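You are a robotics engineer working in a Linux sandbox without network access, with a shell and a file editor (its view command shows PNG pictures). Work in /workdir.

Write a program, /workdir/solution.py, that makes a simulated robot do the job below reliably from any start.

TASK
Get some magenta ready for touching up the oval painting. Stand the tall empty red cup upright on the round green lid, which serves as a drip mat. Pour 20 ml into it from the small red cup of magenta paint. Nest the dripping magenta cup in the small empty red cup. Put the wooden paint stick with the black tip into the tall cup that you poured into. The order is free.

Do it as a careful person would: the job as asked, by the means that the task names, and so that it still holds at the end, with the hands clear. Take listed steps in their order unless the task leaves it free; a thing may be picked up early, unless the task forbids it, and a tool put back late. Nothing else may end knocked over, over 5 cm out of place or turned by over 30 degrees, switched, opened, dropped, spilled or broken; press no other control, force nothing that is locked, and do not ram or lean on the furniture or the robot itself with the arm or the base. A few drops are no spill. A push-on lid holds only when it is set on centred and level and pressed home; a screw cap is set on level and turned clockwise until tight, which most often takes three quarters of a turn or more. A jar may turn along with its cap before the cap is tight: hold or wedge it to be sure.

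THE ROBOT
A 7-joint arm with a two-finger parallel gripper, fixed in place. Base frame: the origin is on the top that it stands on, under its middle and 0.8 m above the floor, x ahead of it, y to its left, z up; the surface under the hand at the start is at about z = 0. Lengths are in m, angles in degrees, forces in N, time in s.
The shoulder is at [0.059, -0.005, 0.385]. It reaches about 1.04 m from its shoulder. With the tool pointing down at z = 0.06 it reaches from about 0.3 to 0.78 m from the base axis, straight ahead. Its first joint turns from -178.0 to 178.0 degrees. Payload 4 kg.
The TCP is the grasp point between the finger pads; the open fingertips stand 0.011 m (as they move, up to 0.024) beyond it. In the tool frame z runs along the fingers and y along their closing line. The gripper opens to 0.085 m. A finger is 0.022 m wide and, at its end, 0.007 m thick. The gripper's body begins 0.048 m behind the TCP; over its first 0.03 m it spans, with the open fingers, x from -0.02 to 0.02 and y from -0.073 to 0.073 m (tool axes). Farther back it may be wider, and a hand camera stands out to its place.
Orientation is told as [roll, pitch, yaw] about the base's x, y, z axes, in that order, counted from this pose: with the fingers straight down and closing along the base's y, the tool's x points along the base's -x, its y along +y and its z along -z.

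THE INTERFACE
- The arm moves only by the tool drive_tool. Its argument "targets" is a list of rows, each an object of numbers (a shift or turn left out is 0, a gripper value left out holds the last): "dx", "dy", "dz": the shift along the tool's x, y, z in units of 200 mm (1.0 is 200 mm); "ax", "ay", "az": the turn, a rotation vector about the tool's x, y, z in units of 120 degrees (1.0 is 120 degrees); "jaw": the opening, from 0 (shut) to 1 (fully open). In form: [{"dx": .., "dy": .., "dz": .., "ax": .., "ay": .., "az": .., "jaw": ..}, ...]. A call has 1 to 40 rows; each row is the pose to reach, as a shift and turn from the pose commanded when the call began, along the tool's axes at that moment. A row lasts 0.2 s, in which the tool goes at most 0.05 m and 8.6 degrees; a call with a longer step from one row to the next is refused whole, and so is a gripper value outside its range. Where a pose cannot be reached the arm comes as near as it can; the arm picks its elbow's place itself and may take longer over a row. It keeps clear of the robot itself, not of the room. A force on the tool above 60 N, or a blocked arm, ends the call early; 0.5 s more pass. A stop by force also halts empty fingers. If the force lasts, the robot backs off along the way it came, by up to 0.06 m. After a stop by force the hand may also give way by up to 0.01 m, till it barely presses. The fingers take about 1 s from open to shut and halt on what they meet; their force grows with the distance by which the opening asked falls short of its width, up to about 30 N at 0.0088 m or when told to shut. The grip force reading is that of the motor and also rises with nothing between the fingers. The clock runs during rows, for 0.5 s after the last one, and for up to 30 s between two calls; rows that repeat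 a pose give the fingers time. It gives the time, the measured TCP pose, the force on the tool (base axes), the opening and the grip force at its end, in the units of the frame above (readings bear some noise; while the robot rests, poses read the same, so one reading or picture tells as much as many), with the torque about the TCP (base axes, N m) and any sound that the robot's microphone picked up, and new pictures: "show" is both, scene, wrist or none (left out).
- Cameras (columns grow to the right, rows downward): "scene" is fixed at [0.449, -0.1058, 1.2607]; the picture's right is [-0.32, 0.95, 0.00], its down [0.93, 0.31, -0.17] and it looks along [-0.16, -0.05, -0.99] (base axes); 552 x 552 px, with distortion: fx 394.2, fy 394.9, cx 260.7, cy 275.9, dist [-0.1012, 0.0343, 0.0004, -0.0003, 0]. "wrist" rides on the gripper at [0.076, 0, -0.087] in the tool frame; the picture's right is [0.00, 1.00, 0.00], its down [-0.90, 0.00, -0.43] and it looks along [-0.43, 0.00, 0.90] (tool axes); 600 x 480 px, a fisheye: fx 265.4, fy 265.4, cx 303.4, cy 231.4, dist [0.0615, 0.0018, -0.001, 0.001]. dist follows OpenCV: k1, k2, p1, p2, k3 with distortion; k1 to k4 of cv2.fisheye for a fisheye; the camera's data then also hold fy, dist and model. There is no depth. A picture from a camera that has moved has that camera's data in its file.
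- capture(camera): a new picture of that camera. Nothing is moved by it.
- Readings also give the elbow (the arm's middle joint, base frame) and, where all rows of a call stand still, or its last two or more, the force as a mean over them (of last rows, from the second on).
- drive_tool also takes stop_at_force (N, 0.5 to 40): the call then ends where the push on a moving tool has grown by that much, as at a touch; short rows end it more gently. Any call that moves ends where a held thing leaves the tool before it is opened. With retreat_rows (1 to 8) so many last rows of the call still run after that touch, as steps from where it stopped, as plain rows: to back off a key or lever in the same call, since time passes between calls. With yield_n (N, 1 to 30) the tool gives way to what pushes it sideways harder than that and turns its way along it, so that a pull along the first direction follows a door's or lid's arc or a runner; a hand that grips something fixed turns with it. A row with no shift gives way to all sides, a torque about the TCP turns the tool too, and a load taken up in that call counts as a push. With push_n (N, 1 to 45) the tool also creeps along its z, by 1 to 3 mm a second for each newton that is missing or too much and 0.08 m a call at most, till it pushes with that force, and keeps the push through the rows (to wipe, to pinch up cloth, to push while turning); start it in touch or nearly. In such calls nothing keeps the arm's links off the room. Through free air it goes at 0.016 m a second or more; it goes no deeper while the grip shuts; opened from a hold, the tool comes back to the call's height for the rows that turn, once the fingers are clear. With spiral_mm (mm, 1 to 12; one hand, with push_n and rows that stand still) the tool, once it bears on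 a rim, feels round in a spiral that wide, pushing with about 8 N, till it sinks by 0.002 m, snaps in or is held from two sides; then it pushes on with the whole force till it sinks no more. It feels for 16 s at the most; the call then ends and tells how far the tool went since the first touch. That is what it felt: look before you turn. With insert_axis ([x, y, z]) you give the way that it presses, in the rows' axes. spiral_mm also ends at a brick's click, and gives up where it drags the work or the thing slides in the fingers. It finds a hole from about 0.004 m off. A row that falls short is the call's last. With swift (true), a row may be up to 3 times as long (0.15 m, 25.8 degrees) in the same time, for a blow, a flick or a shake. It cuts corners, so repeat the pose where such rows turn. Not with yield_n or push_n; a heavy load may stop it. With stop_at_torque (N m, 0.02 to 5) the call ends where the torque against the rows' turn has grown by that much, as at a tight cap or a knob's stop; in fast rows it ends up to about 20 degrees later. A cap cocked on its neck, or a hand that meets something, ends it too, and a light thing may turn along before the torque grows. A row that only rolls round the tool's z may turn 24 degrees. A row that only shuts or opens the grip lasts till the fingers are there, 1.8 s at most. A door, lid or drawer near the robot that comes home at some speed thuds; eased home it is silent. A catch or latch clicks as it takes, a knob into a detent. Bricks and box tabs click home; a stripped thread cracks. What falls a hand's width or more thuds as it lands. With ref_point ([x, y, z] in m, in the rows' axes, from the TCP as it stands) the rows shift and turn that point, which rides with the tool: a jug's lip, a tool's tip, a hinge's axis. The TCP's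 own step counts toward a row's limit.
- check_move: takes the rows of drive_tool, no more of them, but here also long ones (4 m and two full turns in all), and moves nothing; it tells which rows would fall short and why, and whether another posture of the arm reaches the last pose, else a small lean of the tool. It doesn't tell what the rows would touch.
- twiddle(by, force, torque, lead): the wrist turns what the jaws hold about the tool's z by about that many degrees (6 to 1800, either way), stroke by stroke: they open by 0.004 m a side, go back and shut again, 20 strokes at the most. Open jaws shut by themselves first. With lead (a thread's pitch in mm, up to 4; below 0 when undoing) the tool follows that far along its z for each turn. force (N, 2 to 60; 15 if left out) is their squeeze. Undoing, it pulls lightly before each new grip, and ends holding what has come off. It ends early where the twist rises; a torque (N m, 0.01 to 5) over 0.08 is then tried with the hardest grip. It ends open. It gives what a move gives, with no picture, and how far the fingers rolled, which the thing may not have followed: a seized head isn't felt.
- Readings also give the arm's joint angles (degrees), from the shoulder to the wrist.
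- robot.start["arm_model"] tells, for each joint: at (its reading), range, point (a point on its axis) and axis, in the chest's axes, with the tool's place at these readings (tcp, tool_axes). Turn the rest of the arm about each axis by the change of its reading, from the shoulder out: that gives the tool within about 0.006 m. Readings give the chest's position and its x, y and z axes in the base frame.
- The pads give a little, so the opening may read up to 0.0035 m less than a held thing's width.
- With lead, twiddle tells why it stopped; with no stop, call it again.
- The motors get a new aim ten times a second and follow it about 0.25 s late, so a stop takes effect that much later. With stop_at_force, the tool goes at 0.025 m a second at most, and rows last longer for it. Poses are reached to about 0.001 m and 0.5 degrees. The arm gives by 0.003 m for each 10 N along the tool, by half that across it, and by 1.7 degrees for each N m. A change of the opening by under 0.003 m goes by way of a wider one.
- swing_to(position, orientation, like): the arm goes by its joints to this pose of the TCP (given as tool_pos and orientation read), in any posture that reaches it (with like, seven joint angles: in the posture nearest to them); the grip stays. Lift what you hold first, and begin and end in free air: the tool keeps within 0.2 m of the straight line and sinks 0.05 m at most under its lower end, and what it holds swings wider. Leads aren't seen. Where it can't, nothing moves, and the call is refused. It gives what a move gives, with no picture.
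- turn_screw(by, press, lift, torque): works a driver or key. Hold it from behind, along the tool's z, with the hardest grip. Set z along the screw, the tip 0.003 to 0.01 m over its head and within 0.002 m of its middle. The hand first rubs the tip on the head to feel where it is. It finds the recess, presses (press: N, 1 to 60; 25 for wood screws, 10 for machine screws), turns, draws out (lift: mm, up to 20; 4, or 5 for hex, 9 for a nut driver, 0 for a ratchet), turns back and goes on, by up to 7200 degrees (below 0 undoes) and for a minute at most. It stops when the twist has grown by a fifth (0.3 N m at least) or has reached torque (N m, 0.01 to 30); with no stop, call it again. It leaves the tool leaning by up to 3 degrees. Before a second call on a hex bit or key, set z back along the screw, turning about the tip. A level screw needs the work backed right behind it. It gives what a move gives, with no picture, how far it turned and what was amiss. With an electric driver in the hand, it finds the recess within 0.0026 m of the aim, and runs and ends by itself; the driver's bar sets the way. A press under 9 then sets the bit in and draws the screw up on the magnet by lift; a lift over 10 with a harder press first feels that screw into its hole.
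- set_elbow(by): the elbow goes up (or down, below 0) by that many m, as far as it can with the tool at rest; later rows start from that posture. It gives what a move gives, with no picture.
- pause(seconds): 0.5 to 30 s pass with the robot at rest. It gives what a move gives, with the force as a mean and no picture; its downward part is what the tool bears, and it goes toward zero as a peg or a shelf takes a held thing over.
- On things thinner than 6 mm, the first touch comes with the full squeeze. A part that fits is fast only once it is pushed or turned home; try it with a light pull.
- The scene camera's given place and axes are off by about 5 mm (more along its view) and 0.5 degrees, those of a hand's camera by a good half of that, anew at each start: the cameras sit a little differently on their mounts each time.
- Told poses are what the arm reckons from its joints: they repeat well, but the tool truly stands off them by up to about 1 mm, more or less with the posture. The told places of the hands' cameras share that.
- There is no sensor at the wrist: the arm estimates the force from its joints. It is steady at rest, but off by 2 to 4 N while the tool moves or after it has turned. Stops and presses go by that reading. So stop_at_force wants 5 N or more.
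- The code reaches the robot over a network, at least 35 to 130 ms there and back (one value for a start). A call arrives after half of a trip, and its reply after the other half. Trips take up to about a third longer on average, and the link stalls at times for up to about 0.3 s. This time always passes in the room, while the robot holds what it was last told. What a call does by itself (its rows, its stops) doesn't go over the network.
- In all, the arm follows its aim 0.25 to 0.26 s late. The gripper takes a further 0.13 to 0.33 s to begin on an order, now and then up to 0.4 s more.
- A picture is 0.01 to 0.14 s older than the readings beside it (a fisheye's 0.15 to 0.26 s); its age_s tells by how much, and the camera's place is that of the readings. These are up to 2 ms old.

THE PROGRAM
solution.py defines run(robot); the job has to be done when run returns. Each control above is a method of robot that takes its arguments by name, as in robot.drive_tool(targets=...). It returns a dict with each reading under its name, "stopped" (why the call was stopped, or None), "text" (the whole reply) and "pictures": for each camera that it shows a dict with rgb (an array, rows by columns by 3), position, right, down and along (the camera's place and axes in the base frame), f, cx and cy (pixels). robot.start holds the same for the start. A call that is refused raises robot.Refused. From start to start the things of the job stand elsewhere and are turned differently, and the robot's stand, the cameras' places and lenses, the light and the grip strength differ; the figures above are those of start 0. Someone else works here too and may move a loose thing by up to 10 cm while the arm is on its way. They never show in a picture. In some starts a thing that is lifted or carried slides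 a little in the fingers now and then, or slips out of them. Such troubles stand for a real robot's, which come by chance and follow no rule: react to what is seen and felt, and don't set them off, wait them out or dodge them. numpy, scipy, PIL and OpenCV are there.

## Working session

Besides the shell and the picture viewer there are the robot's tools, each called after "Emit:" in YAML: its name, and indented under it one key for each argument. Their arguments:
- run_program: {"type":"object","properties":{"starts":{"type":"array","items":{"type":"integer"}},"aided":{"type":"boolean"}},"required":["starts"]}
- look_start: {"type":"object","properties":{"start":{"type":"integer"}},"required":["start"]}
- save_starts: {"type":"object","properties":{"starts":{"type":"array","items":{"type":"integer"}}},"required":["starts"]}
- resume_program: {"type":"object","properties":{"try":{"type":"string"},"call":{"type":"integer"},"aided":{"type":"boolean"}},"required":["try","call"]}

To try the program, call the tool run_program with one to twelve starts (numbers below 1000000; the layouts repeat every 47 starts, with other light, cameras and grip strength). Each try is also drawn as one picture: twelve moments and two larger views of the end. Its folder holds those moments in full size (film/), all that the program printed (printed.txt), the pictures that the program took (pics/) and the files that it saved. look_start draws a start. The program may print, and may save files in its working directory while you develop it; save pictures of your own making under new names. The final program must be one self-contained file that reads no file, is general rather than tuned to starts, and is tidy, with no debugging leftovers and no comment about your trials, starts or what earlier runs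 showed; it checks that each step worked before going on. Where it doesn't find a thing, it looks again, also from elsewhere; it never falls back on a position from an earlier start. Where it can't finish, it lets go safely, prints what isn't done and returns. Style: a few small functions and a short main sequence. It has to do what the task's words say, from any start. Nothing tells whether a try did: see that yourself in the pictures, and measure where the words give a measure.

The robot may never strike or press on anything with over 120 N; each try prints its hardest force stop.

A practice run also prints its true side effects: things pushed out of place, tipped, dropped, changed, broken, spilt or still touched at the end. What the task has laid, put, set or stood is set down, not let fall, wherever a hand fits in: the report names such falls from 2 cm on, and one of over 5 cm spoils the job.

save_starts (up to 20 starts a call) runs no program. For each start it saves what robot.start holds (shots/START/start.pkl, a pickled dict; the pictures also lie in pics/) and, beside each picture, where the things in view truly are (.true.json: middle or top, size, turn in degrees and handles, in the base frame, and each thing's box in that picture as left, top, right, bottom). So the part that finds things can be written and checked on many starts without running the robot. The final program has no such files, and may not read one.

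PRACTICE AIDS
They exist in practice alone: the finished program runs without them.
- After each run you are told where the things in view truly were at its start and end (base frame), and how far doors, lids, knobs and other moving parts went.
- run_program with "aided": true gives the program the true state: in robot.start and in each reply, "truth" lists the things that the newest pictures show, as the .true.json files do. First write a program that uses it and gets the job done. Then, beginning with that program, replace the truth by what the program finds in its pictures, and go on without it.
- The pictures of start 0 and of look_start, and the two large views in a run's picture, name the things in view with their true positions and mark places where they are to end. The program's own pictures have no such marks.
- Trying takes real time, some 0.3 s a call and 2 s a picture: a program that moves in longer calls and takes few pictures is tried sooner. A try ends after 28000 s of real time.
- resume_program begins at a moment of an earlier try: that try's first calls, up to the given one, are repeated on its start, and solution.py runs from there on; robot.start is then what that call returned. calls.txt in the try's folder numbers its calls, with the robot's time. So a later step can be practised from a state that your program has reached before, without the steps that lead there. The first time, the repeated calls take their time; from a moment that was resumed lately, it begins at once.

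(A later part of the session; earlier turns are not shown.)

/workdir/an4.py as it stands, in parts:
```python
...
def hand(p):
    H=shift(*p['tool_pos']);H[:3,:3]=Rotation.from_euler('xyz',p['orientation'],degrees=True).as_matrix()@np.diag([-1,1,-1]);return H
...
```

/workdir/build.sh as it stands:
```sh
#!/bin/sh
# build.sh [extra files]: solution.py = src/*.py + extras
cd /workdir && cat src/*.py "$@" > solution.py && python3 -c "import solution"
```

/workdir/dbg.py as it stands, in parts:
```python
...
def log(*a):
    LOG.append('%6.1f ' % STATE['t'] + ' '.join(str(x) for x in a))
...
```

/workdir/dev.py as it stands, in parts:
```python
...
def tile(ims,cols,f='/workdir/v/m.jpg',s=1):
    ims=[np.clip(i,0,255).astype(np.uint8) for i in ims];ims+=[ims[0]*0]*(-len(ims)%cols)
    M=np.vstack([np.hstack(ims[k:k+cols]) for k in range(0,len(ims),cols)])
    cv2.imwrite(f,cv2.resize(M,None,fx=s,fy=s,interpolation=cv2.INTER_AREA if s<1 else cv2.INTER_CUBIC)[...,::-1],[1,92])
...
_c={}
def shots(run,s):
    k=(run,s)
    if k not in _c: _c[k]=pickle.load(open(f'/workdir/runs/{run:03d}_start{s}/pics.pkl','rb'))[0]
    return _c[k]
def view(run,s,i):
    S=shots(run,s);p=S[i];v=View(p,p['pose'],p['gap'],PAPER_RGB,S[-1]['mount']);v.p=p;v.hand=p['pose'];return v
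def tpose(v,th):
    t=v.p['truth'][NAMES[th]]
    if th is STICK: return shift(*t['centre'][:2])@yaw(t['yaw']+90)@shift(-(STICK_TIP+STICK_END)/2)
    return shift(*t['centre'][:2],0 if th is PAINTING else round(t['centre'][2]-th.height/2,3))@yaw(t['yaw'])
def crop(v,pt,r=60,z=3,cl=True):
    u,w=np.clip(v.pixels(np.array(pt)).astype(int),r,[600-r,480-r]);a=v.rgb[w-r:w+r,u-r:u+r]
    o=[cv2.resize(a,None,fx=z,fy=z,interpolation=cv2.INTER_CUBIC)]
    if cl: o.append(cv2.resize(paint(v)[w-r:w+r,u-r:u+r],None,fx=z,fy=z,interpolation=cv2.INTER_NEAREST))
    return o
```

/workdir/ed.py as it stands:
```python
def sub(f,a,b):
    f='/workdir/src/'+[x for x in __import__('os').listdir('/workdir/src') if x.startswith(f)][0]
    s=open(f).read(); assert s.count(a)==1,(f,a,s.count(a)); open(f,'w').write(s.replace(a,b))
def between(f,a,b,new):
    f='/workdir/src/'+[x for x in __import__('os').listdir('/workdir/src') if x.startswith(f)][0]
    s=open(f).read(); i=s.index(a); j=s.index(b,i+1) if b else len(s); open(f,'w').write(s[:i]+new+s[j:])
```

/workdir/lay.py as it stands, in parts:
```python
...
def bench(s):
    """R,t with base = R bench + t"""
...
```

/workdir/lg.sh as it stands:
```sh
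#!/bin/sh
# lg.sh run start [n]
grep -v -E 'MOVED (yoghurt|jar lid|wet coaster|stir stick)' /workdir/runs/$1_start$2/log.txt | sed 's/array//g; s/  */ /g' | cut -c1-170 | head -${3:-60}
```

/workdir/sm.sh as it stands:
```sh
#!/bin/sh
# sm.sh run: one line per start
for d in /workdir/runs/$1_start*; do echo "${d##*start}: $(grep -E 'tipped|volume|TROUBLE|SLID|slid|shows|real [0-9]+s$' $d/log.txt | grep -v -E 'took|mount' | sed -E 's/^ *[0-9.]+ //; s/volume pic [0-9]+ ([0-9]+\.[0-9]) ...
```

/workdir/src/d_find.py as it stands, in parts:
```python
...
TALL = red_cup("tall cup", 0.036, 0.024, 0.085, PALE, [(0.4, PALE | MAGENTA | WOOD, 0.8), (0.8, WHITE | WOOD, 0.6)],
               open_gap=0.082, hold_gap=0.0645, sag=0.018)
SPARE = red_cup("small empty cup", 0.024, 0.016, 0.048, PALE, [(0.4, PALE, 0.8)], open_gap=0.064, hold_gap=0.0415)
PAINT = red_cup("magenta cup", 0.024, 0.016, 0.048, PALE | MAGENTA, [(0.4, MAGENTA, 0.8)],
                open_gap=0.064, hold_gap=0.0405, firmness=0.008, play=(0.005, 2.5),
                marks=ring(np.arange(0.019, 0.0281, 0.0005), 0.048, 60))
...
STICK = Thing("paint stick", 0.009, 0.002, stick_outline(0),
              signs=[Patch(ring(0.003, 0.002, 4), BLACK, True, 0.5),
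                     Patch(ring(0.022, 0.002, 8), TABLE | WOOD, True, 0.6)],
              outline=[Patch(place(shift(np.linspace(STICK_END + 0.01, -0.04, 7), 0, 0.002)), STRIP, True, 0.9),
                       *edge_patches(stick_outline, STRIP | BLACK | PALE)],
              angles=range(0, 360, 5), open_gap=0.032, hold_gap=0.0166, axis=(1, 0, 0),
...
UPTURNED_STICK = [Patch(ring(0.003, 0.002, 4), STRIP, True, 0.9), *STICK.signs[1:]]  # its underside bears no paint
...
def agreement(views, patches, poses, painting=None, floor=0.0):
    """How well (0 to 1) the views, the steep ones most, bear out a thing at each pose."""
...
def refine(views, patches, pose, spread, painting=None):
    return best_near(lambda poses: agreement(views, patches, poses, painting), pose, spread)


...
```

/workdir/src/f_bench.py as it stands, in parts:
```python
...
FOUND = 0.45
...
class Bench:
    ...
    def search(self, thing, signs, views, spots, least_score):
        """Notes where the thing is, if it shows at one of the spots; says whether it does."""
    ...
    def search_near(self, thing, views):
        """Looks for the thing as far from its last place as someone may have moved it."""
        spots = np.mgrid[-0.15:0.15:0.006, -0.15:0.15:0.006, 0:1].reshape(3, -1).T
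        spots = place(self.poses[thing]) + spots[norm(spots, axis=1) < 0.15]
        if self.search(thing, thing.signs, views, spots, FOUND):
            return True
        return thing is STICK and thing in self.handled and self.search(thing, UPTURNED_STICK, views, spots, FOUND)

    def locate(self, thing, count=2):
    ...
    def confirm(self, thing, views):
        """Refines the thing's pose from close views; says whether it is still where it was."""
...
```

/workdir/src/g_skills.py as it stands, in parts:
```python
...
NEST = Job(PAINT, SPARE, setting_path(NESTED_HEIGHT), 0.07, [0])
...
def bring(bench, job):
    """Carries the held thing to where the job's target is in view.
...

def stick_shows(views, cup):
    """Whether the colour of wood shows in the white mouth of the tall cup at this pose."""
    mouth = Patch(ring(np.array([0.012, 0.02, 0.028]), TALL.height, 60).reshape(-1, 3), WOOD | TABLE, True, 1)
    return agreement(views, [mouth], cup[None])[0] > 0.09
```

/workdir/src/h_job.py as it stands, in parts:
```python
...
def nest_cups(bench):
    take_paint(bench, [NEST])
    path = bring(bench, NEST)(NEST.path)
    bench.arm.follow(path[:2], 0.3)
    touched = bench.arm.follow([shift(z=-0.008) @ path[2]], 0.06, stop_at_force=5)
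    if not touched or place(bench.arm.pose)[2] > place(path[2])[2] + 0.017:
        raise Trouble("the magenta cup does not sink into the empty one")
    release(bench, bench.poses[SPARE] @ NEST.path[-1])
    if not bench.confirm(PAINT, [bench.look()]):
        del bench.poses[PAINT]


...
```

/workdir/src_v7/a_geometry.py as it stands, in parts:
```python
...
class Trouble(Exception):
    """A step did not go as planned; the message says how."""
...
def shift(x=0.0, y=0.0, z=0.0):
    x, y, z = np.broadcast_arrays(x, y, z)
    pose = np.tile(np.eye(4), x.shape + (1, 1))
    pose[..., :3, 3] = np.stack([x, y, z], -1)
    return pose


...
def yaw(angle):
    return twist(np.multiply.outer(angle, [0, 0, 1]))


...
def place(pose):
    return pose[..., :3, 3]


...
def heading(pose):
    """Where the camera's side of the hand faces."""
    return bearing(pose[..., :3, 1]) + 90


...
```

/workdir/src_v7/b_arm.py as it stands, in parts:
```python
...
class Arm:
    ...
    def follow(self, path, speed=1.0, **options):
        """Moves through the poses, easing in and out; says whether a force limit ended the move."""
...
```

Emit:
run_program:
  starts: [517,521,529,530,531,532,533,534]
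  aided: true

```text
start 517: the program ran to its end; ended at 320 s after 162 calls; force stops 0; side effects: none; picture: runs/058_start517/film.png
truly, at the start (base frame, m): mixing cup middle [0.023, -0.502, 0.043], turned -131.0 degrees; tub lid middle [0.727, 0.05, 0.005], turned -38.0 degrees; cup of magenta paint middle [0.465, -0.162, 0.024], turned -16.0 degrees; spare paint cup middle [0.305, -0.07, 0.024], turned 144.0 degrees; paint stick middle [0.457, -0.056, 0.001], turned 56.0 degrees; oval painting middle [0.682, -0.273, 0.063], turned 165.0 degrees; cup of black paint middle [0.305, -0.185, 0.043], turned 180.0 degrees
truly, at the end (base frame, m): mixing cup middle [0.728, 0.05, 0.053], turned 38.0 degrees; tub lid middle [0.727, 0.05, 0.005], turned -38.0 degrees; cup of magenta paint middle [0.306, -0.069, 0.053], turned -45.0 degrees; spare paint cup middle [0.306, -0.069, 0.024], turned 144.0 degrees; paint stick middle [0.744, 0.042, 0.078], turned 64.0 degrees; oval painting middle [0.682, -0.273, 0.063], turned 165.0 degrees; cup of black paint middle [0.305, -0.185, 0.043], turned 180.0 degrees; cup of purple paint middle [0.32, -0.295, 0.024], turned 111.0 degrees
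truly, parts that move: medium pump slides from 0 (shut) to 13 (open) mm: -0 at the start, -0 to -0 on the way, -0 at the end; dial turns from 0 (shut) to 355 (open) degrees: 0 at the start, 0 to 0 on the way, 0 at the end; kitchen scale tare button slides from 0 (shut) to 2 (open) mm: -0 at the start, -0 to -0 on the way, -0 at the end; small spray bottle trigger turns from 0 (shut) to 20 (open) degrees: -0 at the start, -0 to -0 on the way, -0 at the end

start 521: the program ran to its end; ended at 379 s after 202 calls; force stops 0; side effects: none; picture: runs/058_start521/film.png
truly, at the start (base frame, m): mixing cup middle [0.863, -0.278, 0.043], turned 64.0 degrees; tub lid middle [0.32, -0.348, 0.005], turned -160.0 degrees; cup of magenta paint middle [0.586, -0.133, 0.024], turned -19.0 degrees; spare paint cup middle [0.528, -0.384, 0.024], turned -144.0 degrees; paint stick middle [0.524, -0.471, 0.001], turned -142.0 degrees; oval painting middle [0.382, 0.003, 0.063], turned -60.0 degrees; yoghurt pot middle [0.594, 0.075, 0.03], turned 98.0 degrees; cup of yellow paint middle [0.714, -0.169, 0.024], turned -115.0 degrees; cup of purple paint middle [0.654, -0.237, 0.024], turned -114.0 degrees; yoghurt pot middle [0.562, 0.204, 0.03], turned 161.0 degrees; cup of black paint middle [0.587, -0.325, 0.043], turned -45.0 degrees
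truly, at the end (base frame, m): mixing cup middle [0.324, -0.348, 0.053], turned -26.0 degrees; tub lid middle [0.32, -0.348, 0.005], turned -160.0 degrees; cup of magenta paint middle [0.528, -0.389, 0.053], turned -1.0 degrees; spare paint cup middle [0.528, -0.389, 0.024], turned 114.0 degrees; paint stick middle [0.335, -0.334, 0.078], turned 140.0 degrees; yoghurt pot middle [0.343, -0.049, 0.03], turned -145.0 degrees
truly, parts that move: blower switch slides from 0 (shut) to 9 (open) mm: 0 at the start, 0 to 0 on the way, 0 at the end; spinner platter turns from 0 (shut) to 360 (open) degrees: 0 at the start, 0 to 0 on the way, 0 at the end; spinner knob turns from 0 (shut) to 90 (open) degrees: 0 at the start, 0 to 0 on the way, 0 at the end; medium pump slides from 0 (shut) to 13 (open) mm: -0 at the start, -0 to -0 on the way, -0 at the end; small spray bottle trigger turns from 0 (shut) to 20 (open) degrees: -0 at the start, -0 to -0 on the way, -0 at the end; kitchen scale tare button slides from 0 (shut) to 2 (open) mm: -0 at the start, -0 to -0 on the way, -0 at the end; dial turns from 0 (shut) to 355 (open) degrees: 0 at the start, 0 to 0 on the way, 0 at the end
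nest_cups: the magenta cup does not sink into the empty one
nest_cups: the magenta cup does not sink into the empty one
nest_cups: the magenta cup does not sink into the empty one

start 529: the program ran to its end; ended at 353 s after 187 calls; force stops 0; side effects: none; picture: runs/058_start529/film.png
truly, at the start (base frame, m): mixing cup middle [0.842, -0.159, 0.043], turned 165.0 degrees; tub lid middle [0.279, -0.206, 0.005], turned -105.0 degrees; cup of magenta paint middle [0.733, 0.082, 0.024], turned 41.0 degrees; spare paint cup middle [0.422, -0.227, 0.024], turned 116.0 degrees; paint stick middle [0.456, -0.484, 0.001], turned 177.0 degrees; oval painting middle [0.347, 0.039, 0.063], turned -60.0 degrees; yoghurt pot middle [0.526, 0.239, 0.03], turned 161.0 degrees; yoghurt pot middle [0.558, 0.11, 0.03], turned 98.0 degrees; jar lid middle [0.672, 0.318, 0.092], turned -53.0 degrees; jar lid middle [0.583, 0.417, 0.092], turned -23.0 degrees; jar lid middle [0.51, 0.459, 0.092], turned -41.0 degrees
truly, at the end (base frame, m): mixing cup middle [0.281, -0.208, 0.053], turned 45.0 degrees; tub lid middle [0.279, -0.206, 0.005], turned -105.0 degrees; cup of magenta paint middle [0.423, -0.228, 0.053], turned 37.0 degrees; spare paint cup middle [0.423, -0.228, 0.024], turned 115.0 degrees; paint stick middle [0.29, -0.191, 0.078], turned 153.0 degrees
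truly, parts that move: blower switch slides from 0 (shut) to 9 (open) mm: 0 at the start, 0 to 0 on the way, 0 at the end; spinner platter turns from 0 (shut) to 360 (open) degrees: 0 at the start, 0 to 0 on the way, 0 at the end; medium pump slides from 0 (shut) to 13 (open) mm: -0 at the start, -0 to -0 on the way, -0 at the end; small spray bottle trigger turns from 0 (shut) to 20 (open) degrees: -0 at the start, -0 to -0 on the way, -0 at the end; kitchen scale tare button slides from 0 (shut) to 2 (open) mm: -0 at the start, -0 to -0 on the way, -0 at the end; dial turns from 0 (shut) to 355 (open) degrees: 0 at the start, 0 to 0 on the way, 0 at the end
stand_tall_cup: the tall cup is no longer where it was

start 530: the program ran to its end; ended at 807 s after 551 calls; force stops 0; side effects: none; picture: runs/058_start530/film.png
truly, at the start (base frame, m): mixing cup middle [0.022, -0.495, 0.043], turned -150.0 degrees; tub lid middle [0.732, 0.076, 0.005], turned 68.0 degrees; cup of magenta paint middle [0.474, -0.273, 0.024], turned -19.0 degrees; spare paint cup middle [0.454, -0.374, 0.024], turned -82.0 degrees; paint stick middle [0.432, -0.096, 0.001], turned 88.0 degrees; cup of purple paint middle [0.32, -0.295, 0.024], turned 111.0 degrees; cup of black paint middle [0.305, -0.185, 0.043], turned 180.0 degrees; cup of yellow paint middle [0.325, -0.385, 0.024], turned 110.0 degrees; oval painting middle [0.682, -0.273, 0.063], turned 165.0 degrees; yoghurt pot middle [0.583, -0.473, 0.03], turned -37.0 degrees; sponge middle [0.31, -0.524, 0.016]; kitchen scale middle [0.13, -0.24, 0.009], turned 180.0 degrees
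truly, at the end (base frame, m): mixing cup middle [0.732, 0.074, 0.053], turned 31.0 degrees; tub lid middle [0.732, 0.076, 0.005], turned 68.0 degrees; cup of magenta paint middle [0.455, -0.376, 0.053], turned -31.0 degrees; spare paint cup middle [0.454, -0.376, 0.024], turned -83.0 degrees; paint stick middle [0.745, 0.087, 0.078], turned 134.0 degrees; medium pump middle [-0.01, -0.6, 0.196], slid to -0.0 (shut 0.0, open 0.013); small spray bottle trigger middle [-0.05, -0.299, 0.18], turned to -0.0 degrees (shut 0.0, open 20.0); kitchen roll middle [0.15, -0.685, 0.115], turned 180.0 degrees; small spray bottle middle [-0.05, -0.33, 0.112], turned -90.0 degrees; medium jug middle [-0.01, -0.62, 0.082], turned 180.0 degrees; cup of yellow paint middle [0.325, -0.385, 0.024], turned 110.0 degrees; sponge middle [0.31, -0.524, 0.016]; kitchen scale middle [0.13, -0.24, 0.009], turned 180.0 degrees; stick pot middle [0.31, -0.65, 0.049], turned 180.0 degrees; cup of purple paint middle [0.32, -0.295, 0.024], turned 111.0 degrees
truly, parts that move: small spray bottle trigger turns from 0 (shut) to 20 (open) degrees: -0 at the start, -0 to -0 on the way, -0 at the end; medium pump slides from 0 (shut) to 13 (open) mm: -0 at the start, -0 to -0 on the way, -0 at the end; kitchen scale tare button slides from 0 (shut) to 2 (open) mm: -0 at the start, -0 to -0 on the way, -0 at the end; dial turns from 0 (shut) to 355 (open) degrees: 0 at the start, 0 to 0 on the way, 0 at the end
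add_stick: the tall cup is not to be seen
stand_tall_cup: the green lid is not to be seen
stand_tall_cup: the green lid is not to be seen
stand_tall_cup: the green lid is not to be seen
stand_tall_cup: the green lid is not to be seen
Not done: stand_tall_cup, add_stick

start 531: the program ran to its end; ended at 327 s after 162 calls; force stops 0; side effects: none; picture: runs/058_start531/film.png
truly, at the start (base frame, m): mixing cup middle [0.852, -0.232, 0.043], turned 26.0 degrees; tub lid middle [0.108, -0.244, 0.005], turned 31.0 degrees; cup of magenta paint middle [0.496, -0.152, 0.024], turned 155.0 degrees; spare paint cup middle [0.475, -0.363, 0.024], turned 169.0 degrees; paint stick middle [0.409, -0.464, 0.001], turned 149.0 degrees; oval painting middle [0.347, 0.039, 0.063], turned -60.0 degrees; cup of black paint middle [0.552, -0.29, 0.043], turned -45.0 degrees; cup of purple paint middle [0.619, -0.201, 0.024], turned -114.0 degrees; yoghurt pot middle [0.558, 0.11, 0.03], turned 98.0 degrees; cup of yellow paint middle [0.679, -0.134, 0.024], turned -115.0 degrees
truly, at the end (base frame, m): mixing cup middle [0.108, -0.244, 0.053], turned -133.0 degrees; tub lid middle [0.108, -0.244, 0.005], turned 31.0 degrees; cup of magenta paint middle [0.475, -0.363, 0.053], turned -157.0 degrees; spare paint cup middle [0.475, -0.363, 0.024], turned 169.0 degrees; paint stick middle [0.124, -0.234, 0.078], turned 121.0 degrees
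truly, parts that move: blower switch slides from 0 (shut) to 9 (open) mm: 0 at the start, 0 to 0 on the way, 0 at the end; spinner platter turns from 0 (shut) to 360 (open) degrees: 0 at the start, 0 to 0 on the way, 0 at the end; kitchen scale tare button slides from 0 (shut) to 2 (open) mm: -0 at the start, -0 to -0 on the way, -0 at the end; medium pump slides from 0 (shut) to 13 (open) mm: -0 at the start, -0 to -0 on the way, -0 at the end; small spray bottle trigger turns from 0 (shut) to 20 (open) degrees: -0 at the start, -0 to -0 on the way, -0 at the end; dial turns from 0 (shut) to 355 (open) degrees: 0 at the start, 0 to 0 on the way, 0 at the end

start 532: the program ran to its end; ended at 311 s after 162 calls; force stops 0; side effects: none; picture: runs/058_start532/film.png
truly, at the start (base frame, m): mixing cup middle [0.904, -0.219, 0.043], turned 74.0 degrees; tub lid middle [0.325, -0.194, 0.005], turned 101.0 degrees; cup of magenta paint middle [0.68, 0.059, 0.024], turned 119.0 degrees; spare paint cup middle [0.504, -0.168, 0.024], turned 47.0 degrees; paint stick middle [0.352, -0.403, 0.001], turned 179.0 degrees; oval painting middle [0.347, 0.039, 0.063], turned -60.0 degrees; cup of black paint middle [0.552, -0.29, 0.043], turned -45.0 degrees; cup of purple paint middle [0.619, -0.202, 0.024], turned -114.0 degrees; cup of yellow paint middle [0.679, -0.134, 0.024], turned -115.0 degrees; yoghurt pot middle [0.558, 0.11, 0.03], turned 98.0 degrees
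truly, at the end (base frame, m): mixing cup middle [0.324, -0.195, 0.053], turned 95.0 degrees; tub lid middle [0.325, -0.194, 0.005], turned 101.0 degrees; cup of magenta paint middle [0.504, -0.167, 0.052], turned 129.0 degrees; spare paint cup middle [0.504, -0.167, 0.024], turned 48.0 degrees; paint stick middle [0.31, -0.208, 0.078], turned -49.0 degrees
truly, parts that move: blower switch slides from 0 (shut) to 9 (open) mm: 0 at the start, 0 to 0 on the way, 0 at the end; spinner platter turns from 0 (shut) to 360 (open) degrees: 0 at the start, 0 to 0 on the way, 0 at the end; kitchen scale tare button slides from 0 (shut) to 2 (open) mm: -0 at the start, -0 to -0 on the way, -0 at the end; medium pump slides from 0 (shut) to 13 (open) mm: -0 at the start, -0 to -0 on the way, -0 at the end; small spray bottle trigger turns from 0 (shut) to 20 (open) degrees: -0 at the start, -0 to -0 on the way, -0 at the end; dial turns from 0 (shut) to 355 (open) degrees: 0 at the start, 0 to 0 on the way, 0 at the end

start 533: the program ran to its end; ended at 326 s after 167 calls; force stops 0; side effects: none; picture: runs/058_start533/film.png
truly, at the start (base frame, m): mixing cup middle [0.94, -0.176, 0.043], turned 38.0 degrees; tub lid middle [0.193, -0.278, 0.005], turned -119.0 degrees; cup of magenta paint middle [0.779, -0.187, 0.024], turned -60.0 degrees; spare paint cup middle [0.393, -0.17, 0.024], turned 98.0 degrees; paint stick middle [0.373, -0.286, 0.001], turned 134.0 degrees; cup of black paint middle [0.552, -0.29, 0.043], turned -45.0 degrees; cup of purple paint middle [0.619, -0.201, 0.024], turned -114.0 degrees; oval painting middle [0.347, 0.039, 0.063], turned -60.0 degrees; cup of yellow paint middle [0.679, -0.134, 0.024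], turned -115.0 degrees
truly, at the end (base frame, m): mixing cup middle [0.194, -0.28, 0.053], turned -91.0 degrees; tub lid middle [0.193, -0.278, 0.005], turned -119.0 degrees; cup of magenta paint middle [0.391, -0.172, 0.053], turned 34.0 degrees; spare paint cup middle [0.391, -0.172, 0.024], turned 98.0 degrees; paint stick middle [0.21, -0.271, 0.078], turned 118.0 degrees
truly, parts that move: blower switch slides from 0 (shut) to 9 (open) mm: 0 at the start, 0 to 0 on the way, 0 at the end; spinner platter turns from 0 (shut) to 360 (open) degrees: 0 at the start, 0 to 0 on the way, 0 at the end; kitchen scale tare button slides from 0 (shut) to 2 (open) mm: -0 at the start, -0 to -0 on the way, -0 at the end; medium pump slides from 0 (shut) to 13 (open) mm: -0 at the start, -0 to -0 on the way, -0 at the end; small spray bottle trigger turns from 0 (shut) to 20 (open) degrees: -0 at the start, -0 to -0 on the way, -0 at the end; dial turns from 0 (shut) to 355 (open) degrees: 0 at the start, 0 to 0 on the way, 0 at the end

start 534: the program ran to its end; ended at 330 s after 184 calls; force stops 0; side effects: none; picture: runs/058_start534/film.png
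truly, at the start (base frame, m): mixing cup middle [0.891, -0.199, 0.043], turned 92.0 degrees; tub lid middle [0.318, -0.387, 0.005], turned 29.0 degrees; cup of magenta paint middle [0.395, -0.174, 0.024], turned 124.0 degrees; spare paint cup middle [0.28, -0.144, 0.024], turned -144.0 degrees; paint stick middle [0.458, -0.503, 0.001], turned -77.0 degrees; oval painting middle [0.347, 0.039, 0.063], turned -60.0 degrees; yoghurt pot middle [0.558, 0.11, 0.03], turned 98.0 degrees; yoghurt pot middle [0.526, 0.239, 0.03], turned 161.0 degrees
truly, at the end (base frame, m): mixing cup middle [0.317, -0.385, 0.053], turned 0.0 degrees; tub lid middle [0.318, -0.387, 0.005], turned 29.0 degrees; cup of magenta paint middle [0.28, -0.146, 0.051], turned -113.0 degrees; spare paint cup middle [0.281, -0.146, 0.024], turned -146.0 degrees; paint stick middle [0.301, -0.394, 0.078], turned -61.0 degrees
truly, parts that move: blower switch slides from 0 (shut) to 9 (open) mm: 0 at the start, 0 to 0 on the way, 0 at the end; spinner platter turns from 0 (shut) to 360 (open) degrees: 0 at the start, 0 to 0 on the way, 0 at the end; medium pump slides from 0 (shut) to 13 (open) mm: -0 at the start, -0 to -0 on the way, -0 at the end; small spray bottle trigger turns from 0 (shut) to 20 (open) degrees: -0 at the start, -0 to -0 on the way, -0 at the end; kitchen scale tare button slides from 0 (shut) to 2 (open) mm: -0 at the start, -0 to -0 on the way, -0 at the end; dial turns from 0 (shut) to 355 (open) degrees: 0 at the start, 0 to 0 on the way, 0 at the end
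stand_tall_cup: the tall cup is no longer where it was
```

```bash
cd /workdir; ./sm.sh 058 | cut -c1-400; echo; ./lg.sh 058 521 90 | tail -42; echo; ./lg.sh 058 530 75 | tail -28; grep -h sidestep runs/058_*/log.txt | wc -l
```

```text
517: tipped 58;vol 19.5;magen-SLID;stick shows True;real 754s;
521: tipped 61;vol 19.4;approach TROUBLE the hand has no clear way there;grasp TROUBLE the hand has no clear way there;slid paint stick [-0.095  0.055  0.   ];stick shows True;real 862s;
529: !the tall cup is no longer where it was;tipped 58;vol 19.4;stick shows True;real 801s;
530: tipped 60;vol 20.3;real 1528s;
531: tipped 60;vol 17.5;stick shows True;real 752s;
532: tipped 60;vol 18.0;stick shows True;real 678s;
533: tipped 60;vol 19.9;magen-SLID;stick shows True;real 748s;
534: !the tall cup is no longer where it was;tipped 60;vol 19.5;stick shows True;real 702s;

 218.0 confirm small empty cup pic 33 True 1.00 (([ 1.1, -3.9, 0. ]), 0)
 227.4 stop: stopped in row 10: the force on the tool changed by as much as was ask [0.5298, -0.3896, 0.0966]
 233.0 approach #0/108 cost 0.03 swivel 60 tilt 0 q [-57 52 -21 75 20 56 52] 
 233.0 hold magenta cup pic 34 gap 0.0456 track 0.85 [-0.1 0. 0.2] [ 0.5 0.5 -0.2] err (([ 0.6, 0.5, -0.5]), 1) nom 1 
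 233.0 confirm small empty cup pic 34 True 1.00 (([ 2. , -3.1, 0. ]), 0)
 240.9 stop: stopped in row 10: the force on the tool changed by as much as was ask [0.5303, -0.3885, 0.0967]
 246.6 approach #0/108 cost 0.03 swivel 60 tilt 1 q [-57 52 -20 75 18 56 54] 
 246.6 hold magenta cup pic 35 gap 0.0456 track 0.86 [0.3 0.1 0.1] [ 0.4 0.3 -0. ] err (([ 0.4, 0.8, -0.3]), 0) nom 0 
 246.6 confirm small empty cup pic 35 True 1.00 (([ 1.9, -3.1, 0. ]), 0)
 254.5 stop: stopped in row 10: the force on the tool changed by as much as was ask [0.5296, -0.3887, 0.0966]
 260.0 approach #0/108 cost 0.03 swivel 61 tilt 1 q [-57 52 -20 75 17 56 55] 
 260.0 hold magenta cup pic 36 gap 0.0456 track 0.87 [ 0.1 -0.2 0.1] [ 0.1 0.3 -0.1] err (([0.6, 0.6, 0.1]), 0) nom 0 
 260.0 confirm small empty cup pic 36 True 1.00 (([ 1.6, -3.1, 0. ]), 0)
 269.9 MOVED spare paint cup [0.527, -0.384, 0.024] -> [0.529, -0.39, 0.024] tilt 0
 269.9 stop: stopped in row 19: the force on the tool changed by as much as was ask [0.53, -0.3877, 0.0745]
 275.1 released
 275.1 confirm magenta cup pic 37 True 0.60 (([-1.1, -2.8, -3. ]), 0)
 283.9 search paint stick pic 40 0.79 (([-0.1, -2.4, -1. ]), 0)
 288.0 approach TROUBLE the hand has no clear way there
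 288.0 grasp TROUBLE the hand has no clear way there
 295.8 approach #0/60 cost 0.07 swivel -59 tilt -15 q [-51 74 6 35 -18 80 -52] 
 295.8 confirm paint stick pic 41 True 0.99 (([-1.4, -1.7, -1. ]), 0)
 297.4 confirm paint stick pic 42 True 0.96 (([-1.4, -1.8, -1. ]), 0)
 303.1 stop: stopped in row 10: the force on the tool changed by as much as was ask [0.5201, -0.4639, 0.0282]
 308.8 MOVED paint stick [0.524, -0.472, 0.001] -> [0.495, -0.455, 0.001] tilt 0
 313.3 MOVED paint stick [0.495, -0.455, 0.001] -> [0.486, -0.449, 0.001] tilt 0
 319.1 slid paint stick [-0.095 0.055 0. ]
 328.1 search paint stick pic 45 0.82 (([-0.8, -2. , -1. ]), 0)
 335.2 approach #0/4 cost 0.99 swivel -6 tilt 20 q [-43 48 3 107 1 5 -8] 
 335.2 confirm paint stick pic 46 True 0.99 (([-1.6, -1. , -1. ]), 0)
 336.9 confirm paint stick pic 47 True 0.99 (([-1.3, -1. , -1. ]), 0)
 342.2 stop: stopped in row 10: the force on the tool changed by as much as was ask [0.4565, -0.4153, 0.0264]
 346.4 took paint stick 0.0184 3.3 real 37s
 349.2 hold paint stick pic 49 gap 0.0184 track 0.98 [-0.2 -0.4 -1. ] [0.1 0.1 0.2] err (([-0.5, -0.8, -1.5]), 0) nom 0 
 358.3 approach #0/168 cost 0.15 swivel -55 tilt -44 q [-46 11 24 113 -23 69 -50] 
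 358.3 hold paint stick pic 50 gap 0.0184 track 0.82 [0.2 0.9 3.6] [-0.2 0.3 0. ] err (([0.9, 0. , 2.1]), 40) nom 40 
 358.3 confirm tall cup pic 50 True 0.90 (([-1.9, -1.4, -0.5]), 0)
 371.8 released
 378.9 search tall cup pic 52 0.68 (([-0.8, -2.6, -0.5]), 0)
 378.9 stick shows True
 378.9 confirm green lid pic 52 True 0.81 (([ 1.2, -2.2, 0. ]), 0)
 378.9 real 862s

 269.3 confirm paint stick pic 38 True 0.77 (([ 1.7, -0.5, -1. ]), 0)
 271.2 confirm paint stick pic 39 True 0.78 (([ 1.7, -0.9, -1. ]), 0)
 276.7 stop: stopped in row 9: the force on the tool changed by as much as was aske [0.4744, -0.0983, 0.0255]
 281.6 took paint stick 0.0185 2.6 real 32s
 284.6 hold paint stick pic 41 gap 0.0185 track 0.97 [-1.6 -0.5 1.2] [-0.3 -0.1 0. ] err (([ 3.8, -0.7, -0.4]), 0) nom 0 
 291.6 approach #0/138 cost 0.00 swivel 48 tilt 52 q [-23 36 -20 92 -11 36 56] spin
 291.6 hold paint stick pic 42 gap 0.0185 track 0.96 [ 0.7 -0.4 -0.6] [ 0.2 0.2 -0.6] err (([2.7, 0.6, 1.5]), 38) nom 37 
 291.6 confirm tall cup pic 42 True 0.78 (([ 0.4, -1.7, -0.5]), 0)
 306.0 released
 312.4 search tall cup pic 44 0.44 (([ 0.7, -0.4, -0.5]), 0)
 350.0 search tall cup pic 54 0.41 (([ 5.1, -1.1, -10.5]), 0)
 360.2 search tall cup pic 56 0.34 (([ 2.2, -1.5, -10.5]), 0)
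 399.1 search tall cup pic 66 0.41 (([ 7.1, -4.1, -10.5]), 0)
 412.4 search tall cup pic 68 0.37 (([ 2.6, -1.4, -10.5]), 0)
 420.6 unwind
 425.9 search green lid pic 70 0.00 -
 463.2 search green lid pic 80 0.36 (([-416.8, -617.3, 0. ]), 0)
 470.1 search green lid pic 82 0.37 (([-415.6, -613. , 0. ]), 0)
 506.4 search green lid pic 92 0.30 (([-417.4, -614.6, 0. ]), 0)
 514.7 search green lid pic 94 0.40 (([-420.7, -601.1, 0. ]), 0)
 521.7 unwind
 556.6 search green lid pic 104 0.35 (([-416.5, -617.4, 0. ]), 0)
 564.1 search green lid pic 106 0.38 (([-416.3, -613.3, 0. ]), 0)
 600.3 search green lid pic 116 0.30 (([-416.6, -617.5, 0. ]), 0)
 608.5 search green lid pic 118 0.40 (([-420.8, -600.3, 0. ]), 0)
 615.5 unwind
 650.1 search green lid pic 128 0.35 (([-416.2, -615.6, 0. ]), 0)
 657.5 search green lid pic 130 0.39 (([-420.2, -600.6, 0. ]), 0)
4
```

```bash
cd /workdir; grep -H mount runs/05[348]_*/log.txt | sed 's/runs.//; s/.log.txt: *[0-9.]* mount//; s/real.*//; s/  */ /g' > /tmp/m.txt; for d in runs/05[348]_start*; do n=$(basename $d); echo "$(grep "^$n " /tmp/m.txt) $(grep -m1 'confirm small empty' $d/log.txt | sed 's/.*True//; s/array//; s/  */ /g')"; done; ./lg.sh 058 521 48 | cut -c1-120 | grep -E "search|confirm"
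cat > t54.py <<'EOF'
from dev import *
ims=[]
for i in (43,44,55,56):
    v=view(58,530,i); p=tpose(v,TALL); ims+=crop(v,place(p)+[0,0,.07],60,3)
    print(i,[np.round(agreement([v],[q],p[None])[0],2) for q in TALL.signs+TALL.outline])
tile(ims,4)
EOF
python3 t54.py
```

```text
053_start29 [-0.251 2.04 -4.829] [-0.182 0.152 -0.093]   1.00 (([1.5, 0.6, 0. ]), 0)
053_start30 [ 1.524 -0.341 0.737] [ 0.151 0.043 -0.152]   1.00 (([-0.5, 0.9, 0. ]), 0)
053_start31 [ 2.149 1.007 -1.561] [0.108 0.111 0.025]   1.00 (([-0.7, -0.8, 0. ]), 0)
053_start33 [ 5.819 0.752 10.572] [-0.091 0.045 0.186]   1.00 (([ 1.5, -2.2, 0. ]), 0)
053_start34 [1.025 1.528 0.665] [0.138 0.179 0.095]   1.00 (([-2., -1., 0.]), 0)
053_start40 [ 1.907 -0.656 -5.556] [ 0.008 -0.175 0.012]   1.00 (([-1.6, -0.6, 0. ]), 0)
053_start42 [ 1.453 1.275 -5.736] [-0.053 0.057 0.036]   1.00 (([ 0.6, -0.7, 0. ]), 0)
053_start43 [ 2.998 0.72 -2.522] [-0.127 0.009 -0.353]   1.00 (([-0.7, 0.4, 0. ]), 0)
053_start82 [-0.295 1.646 -2.404] [ 0.186 0.409 -0.018]   0.99 (([1.1, 1.4, 0. ]), 0)
053_start91 [-0.446 2.564 2.008] [ 0.073 -0.234 -0.376]   1.00 (([ 0. , -1.2, 0. ]), 0)
053_start92 [ 0.992 0.348 -1.828] [ 0.267 0.333 -0.455]   1.00 (([0.6, 0.6, 0. ]), 0)
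053_start93 [0.899 1.076 0.343] [-0.129 -0.289 0.325]   1.00 (([-0.5, 1.3, 0. ]), 0)
054_start19 [5.151 0.451 9.501] [-0.173 0.06 -0.062]  
054_start20 [0.742 0.976 3.675] [ 0.05 -0.123 0.455]   1.00 (([-2.1, 1.2, 0. ]), 0)
054_start29 [-0.441 2.677 -4.91 ] [-0.148 0.178 -0.088]   1.00 (([1.6, 0.5, 0. ]), 0)
054_start33 [ 5.567 0.205 10.227] [-0.153 0.068 0.196]   1.00 (([ 1.8, -1.4, 0. ]), 0)
054_start45 [ 2.389 -0.009 -3.731] [ 0.031 0.188 -0.162]   1.00 (([0.7, 0.1, 0. ]), 0)
054_start46 [-0.491 0.173 -2.465] [-0.036 0.053 0.154]   1.00 (([-0.4, 2.1, 0. ]), 0)
054_start91 [-0.223 2.855 2.026] [ 0.105 -0.246 -0.387]   1.00 (([ 0.2, -2. , 0. ]), 0)
054_start92 [ 0.955 0.316 -1.767] [ 0.27 0.344 -0.471]   1.00 (([0.2, 0.1, 0. ]), 0)
058_start517 [ 2.803 0.113 -1.126] [ 0.017 -0.196 0.068]   0.99 (([ 2.1, -0.5, 0. ]), 0)
058_start521 [1.511 1.421 6.128] [ 0.054 -0.064 0.113]   1.00 (([ 1.1, -3.9, 0. ]), 0)
058_start529 [ 1.755 0.106 -3.806] [ 0.101 -0.228 0.198]   1.00 (([-0.5, -0.7, 0. ]), 0)
058_start530 [-0.138 2.023 1.991] [-0.019 0.1 0.118]   1.00 (([ 0.4, -1.7, 0. ]), 0)
058_start531 [-3.077 1.336 0.771] [-0.099 0.012 -0.071]   1.00 (([-0.6, -0.1, 0. ]), 0)
058_start532 [ 3.038 0.096 -2.487] [-0.035 -0.08 -0.18 ]   1.00 (([0.5, 1. , 0. ]), 0)
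058_start533 [ 1.173 -0.282 -4.534] [-0.089 0.205 0.275]   1.00 (([-0.9, -1.6, 0. ]), 0)
058_start534 [1.307 0.138 2.87 ] [-0.287 -0.109 -0.041]   1.00 (([-0.4, -2. , 0. ]), 0)
 42.6 search painting pic 9 0.76 (([ 1.2, -0.2]), 0)
 42.6 search tall cup pic 9 0.91 (([-0.5, -2.5, -0.5]), 0)
 42.6 search magenta cup pic 9 0.69 (([-0.2, -3. , 0. ]), 0)
 42.6 search small empty cup pic 9 0.93 (([-1., -2., 0.]), 0)
 42.6 search green lid pic 9 0.59 (([ 1.4, -1.1, 0. ]), 0)
 42.6 search paint stick pic 9 0.70 (([-3.4, 1. , -1. ]), 0)
 66.1 search green lid pic 11 0.81 (([-1.1, -2.1, 0. ]), 0)
 76.1 search tall cup pic 14 0.98 (([-0.1, -2. , -0.5]), 0)
 83.6 confirm tall cup pic 15 True 1.00 (([-1.7, -2.1, -0.5]), 0)
 85.5 confirm tall cup pic 16 True 1.00 (([-0.5, -2.7, -0.5]), 0)
 103.3 confirm green lid pic 18 True 0.89 (([3.7, 0.1, 0. ]), 0)
 122.4 search tall cup pic 20 0.91 (([-1.6, -1.8, -0.5]), 0)
 126.8 confirm green lid pic 20 True 0.85 (([ 0.2, -2.4, 0. ]), 0)
 132.8 search small empty cup pic 22 0.98 (([-0.2, -2.4, 0. ]), 0)
 139.4 search magenta cup pic 24 0.83 (([ 0.5, -2.9, 0. ]), 0)
 149.8 confirm magenta cup pic 25 True 0.77 (([ 0.7, -3. , 0. ]), 0)
 151.5 confirm magenta cup pic 26 True 0.85 (([ 2. , -2.9, 0. ]), 0)
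 171.5 confirm tall cup pic 29 True 1.00 (([ 1.4, -2.7, -0.5]), 0)
 177.1 confirm tall cup pic 30 True 1.00 (([ 1.9, -2.8, -0.5]), 0)
 209.8 confirm tall cup pic 32 True 1.00 (([ 1.4, -2.9, -0.5]), 0)
 218.0 confirm small empty cup pic 33 True 1.00 (([ 1.1, -3.9, 0. ]), 0)
 233.0 confirm small empty cup pic 34 True 1.00 (([ 2. , -3.1, 0. ]), 0)
43 [np.float64(0.83), np.float64(0.92), np.float64(0.88), np.float64(0.96)]
44 [np.float64(0.55), np.float64(0.92), np.float64(0.89), np.float64(0.56)]
55 [np.float64(0.83), np.float64(0.92), np.float64(0.87), np.float64(0.9)]
56 [np.float64(0.42), np.float64(1.0), np.float64(0.88), np.float64(0.56)]
```

View /workdir/v/m.jpg

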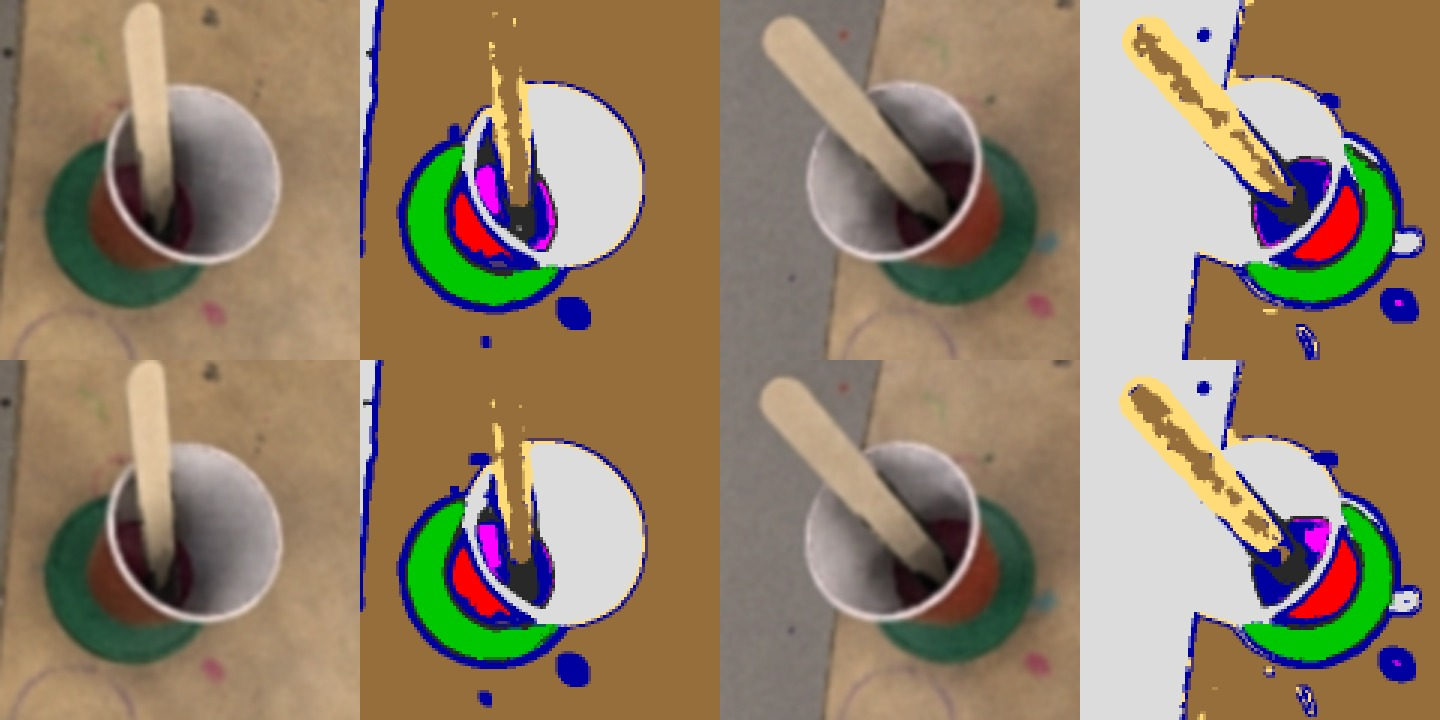

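```bash
cd /workdir; cat > t55.py <<'EOF'
from dev import *
import dev,re
R=[]
for run in (53,54,58):
  for d in sorted(glob.glob('runs/%03d_start*'%run)):
    s=int(d.split('start')[1]); S=shots(run,s)
    H=[i for i,p in enumerate(S) if p['held']=='magenta cup']
    m=re.search(r'confirm small empty cup pic (\d+)',open(d+'/log.txt').read())
    if not H or not m: continue
    k=int(m.group(1)); vk=view(run,s,k)
    sp=refine([vk],SPARE.outline,tpose(vk,SPARE),[.003,.003,0,0,0,0],vk.p['poses'].get('painting'))[0]
    F=yaw(heading(vk.hand))[:3,:3]
    es=(place(sp)-place(tpose(vk,SPARE)))@F
    held=vk.hand@inv(vk.p['grip']); t=vk.p['truth']['cup of magenta paint']['centre']
    eh=(place(held@shift(z=.024))-t)@F
    out=[]
    for i in H[:2]:
        v=view(run,s,i); p=v.hand@inv(v.p['grip'])
        q,sc=refine([v],PAINT.outline,p,[.002,.002,0,0,0,0])
        out.append((place(inv(p)@q)[:2],sc))
    R.append([*(es-eh)[:2],*out[0][0],*out[1][0]])
    print(run,s,'miss',np.round(1e3*(es-eh)[:2],1),'held offset',*['%s %.2f'%(np.round(1e3*o,1),c) for o,c in out],'tilt %.0f'%np.degrees(np.arcsin((inv(yaw(heading(vk.hand)))@vk.hand)[0,2])),flush=True)
    dev._c.clear()
R=1e3*np.array(R)
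for n,e in (('now',R[:,:2]),('first',R[:,:2]-R[:,2:4]),('second',R[:,:2]-R[:,4:6])): print(n,e.mean(0),e.std(0),np.abs(e).max(0))
EOF
timeout 500 python3 t55.py
```

```text
53 29 miss [ 0.2 -0.6] held offset [ 0.8 -0.4] 0.95 [1.2 1. ] 0.88 tilt -0
53 30 miss [-0.  -0.2] held offset [ 0.1 -0.1] 0.88 [-0.3 -0.1] 0.87 tilt 0
53 31 miss [-0.1 -1.4] held offset [0.6 0. ] 0.96 [ 0.  -0.4] 0.95 tilt 0
53 33 miss [-0.4 -2.6] held offset [ 0.8 -1.6] 0.75 [ 0.4 -0.2] 0.81 tilt -0
53 34 miss [-1.4 -0.1] held offset [-0.6 -0.6] 0.82 [-0.2 -0.4] 0.79 tilt -1
53 40 miss [-1.4 -1.9] held offset [ 0.2 -2.3] 0.85 [ 0.3 -2.8] 0.92 tilt 9
53 42 miss [ 1.4 -0.3] held offset [0.  0.5] 0.87 [0.3 0.4] 0.73 tilt 0
53 43 miss [0.5 0.2] held offset [-0.3 -0.5] 0.93 [ 1.7 -0.7] 0.91 tilt 1
53 82 miss [-0.9 -1.4] held offset [-0.  -1.2] 0.76 [-0.2 -1.4] 0.87 tilt -0
53 91 miss [-0.8 -0.4] held offset [0.2 1.5] 0.72 [0.5 1.2] 0.81 tilt -10
53 92 miss [ 1.  -0.4] held offset [-0.2  0.1] 0.92 [0.1 1. ] 0.66 tilt -9
53 93 miss [-0.4 -0.9] held offset [-0.2 -1.1] 0.84 [-0.2 -1.8] 0.76 tilt 1
54 20 miss [-1.3 -0.8] held offset [-0.2 -1.3] 0.99 [-0.8 -1.1] 0.96 tilt -0
54 29 miss [0.6 0.4] held offset [ 0.6 -0.2] 0.95 [0.2 0.6] 0.80 tilt -0
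54 33 miss [-1.2 -2.1] held offset [ 0.1 -0.2] 0.75 [-0.5 -0.4] 0.78 tilt -0
54 45 miss [0.4 0.7] held offset [0.  0.4] 0.93 [-0.1  0.9] 0.77 tilt -10
54 46 miss [-1.2 -0.7] held offset [-0.2 -0.8] 0.84 [-0.3 -0.4] 0.85 tilt 1
54 91 miss [ 0.2 -1.9] held offset [-0.8 -1.1] 0.70 [-0.5 -0.2] 0.71 tilt -10
54 92 miss [ 1.1 -0.7] held offset [ 0.4 -1.1] 0.92 [ 1. -1.] 0.69 tilt -9
58 517 miss [-0.8  2. ] held offset [-0.2  0.4] 0.80 [-0.9 -0.3] 0.89 tilt -8
58 521 miss [-0.7 -4. ] held offset [-1.3 -2.7] 0.81 [-0.7 -2. ] 0.63 tilt 0
58 529 miss [ 1.6 -0.6] held offset [-0.  -0.8] 0.90 [ 0.1 -1. ] 0.72 tilt -1
58 530 miss [ 1.7 -1.1] held offset [-0.6 -1.3] 0.64 [ 1.1 -0.7] 0.75 tilt 0
58 531 miss [-0.6 -0.3] held offset [ 0.4 -1.5] 0.83 [ 0.8 -1.2] 0.76 tilt -10
58 532 miss [0.8 0.3] held offset [-0.1 -0.4] 0.91 [-0.2  0.1] 0.75 tilt -0
58 533 miss [-2.9  3.6] held offset [-0.7 -1.2] 0.88 [ 0.2 -0.5] 0.92 tilt 11
58 534 miss [0.2 0.1] held offset [-3.4 -0.9] 0.67 [ 0. -0.] 0.72 tilt -9
now [-0.17  -0.543] [1.057 1.401] [2.882 3.983]
first [-0.005  0.135] [1.281 1.264] [3.564 4.795]
second [-0.28  -0.123] [1.006 1.369] [3.064 4.181]
```

```bash
cd /workdir; cat > e6.py <<'EOF'
from ed import *
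sub('f', """        return thing is STICK and thing in self.handled and self.search(thing, UPTURNED_STICK, views, spots, FOUND)
""", """        if thing not in self.handled:
            return False
        return self.search(thing, UPTURNED_STICK, views, spots, FOUND) if thing is STICK else self.confirm(thing, views)
""")
between('h', """    path = bring(bench, NEST)(NEST.path)""", """        raise Trouble("the magenta cup does not sink""", """    hand_for = bring(bench, NEST)
    aims = shift([0, 0, 0, 0.003, -0.003], [0, 0.003, -0.003, 0, 0])  # the foot clears the rim by only about this much
    if not any(sinks_in(bench.arm, hand_for(aim @ NEST.path)) for aim in aims):
""")
sub('g', """def stick_shows(""", '''def sinks_in(arm, path):
    """Lowers the held cup until it touches; says whether that happens near the path's end."""
    arm.follow(path[:2], 0.3)
    touched = arm.follow([shift(z=-0.008) @ path[2]], 0.06, stop_at_force=5)
    return touched and place(arm.pose)[2] < place(path[2])[2] + 0.017


def stick_shows(''')
EOF
PYTHONPATH=. python3 e6.py; ./build.sh dbg.py; awk 'length>120{print FILENAME": "FNR": "length}' src/*.py
```

```text
(no output)
```

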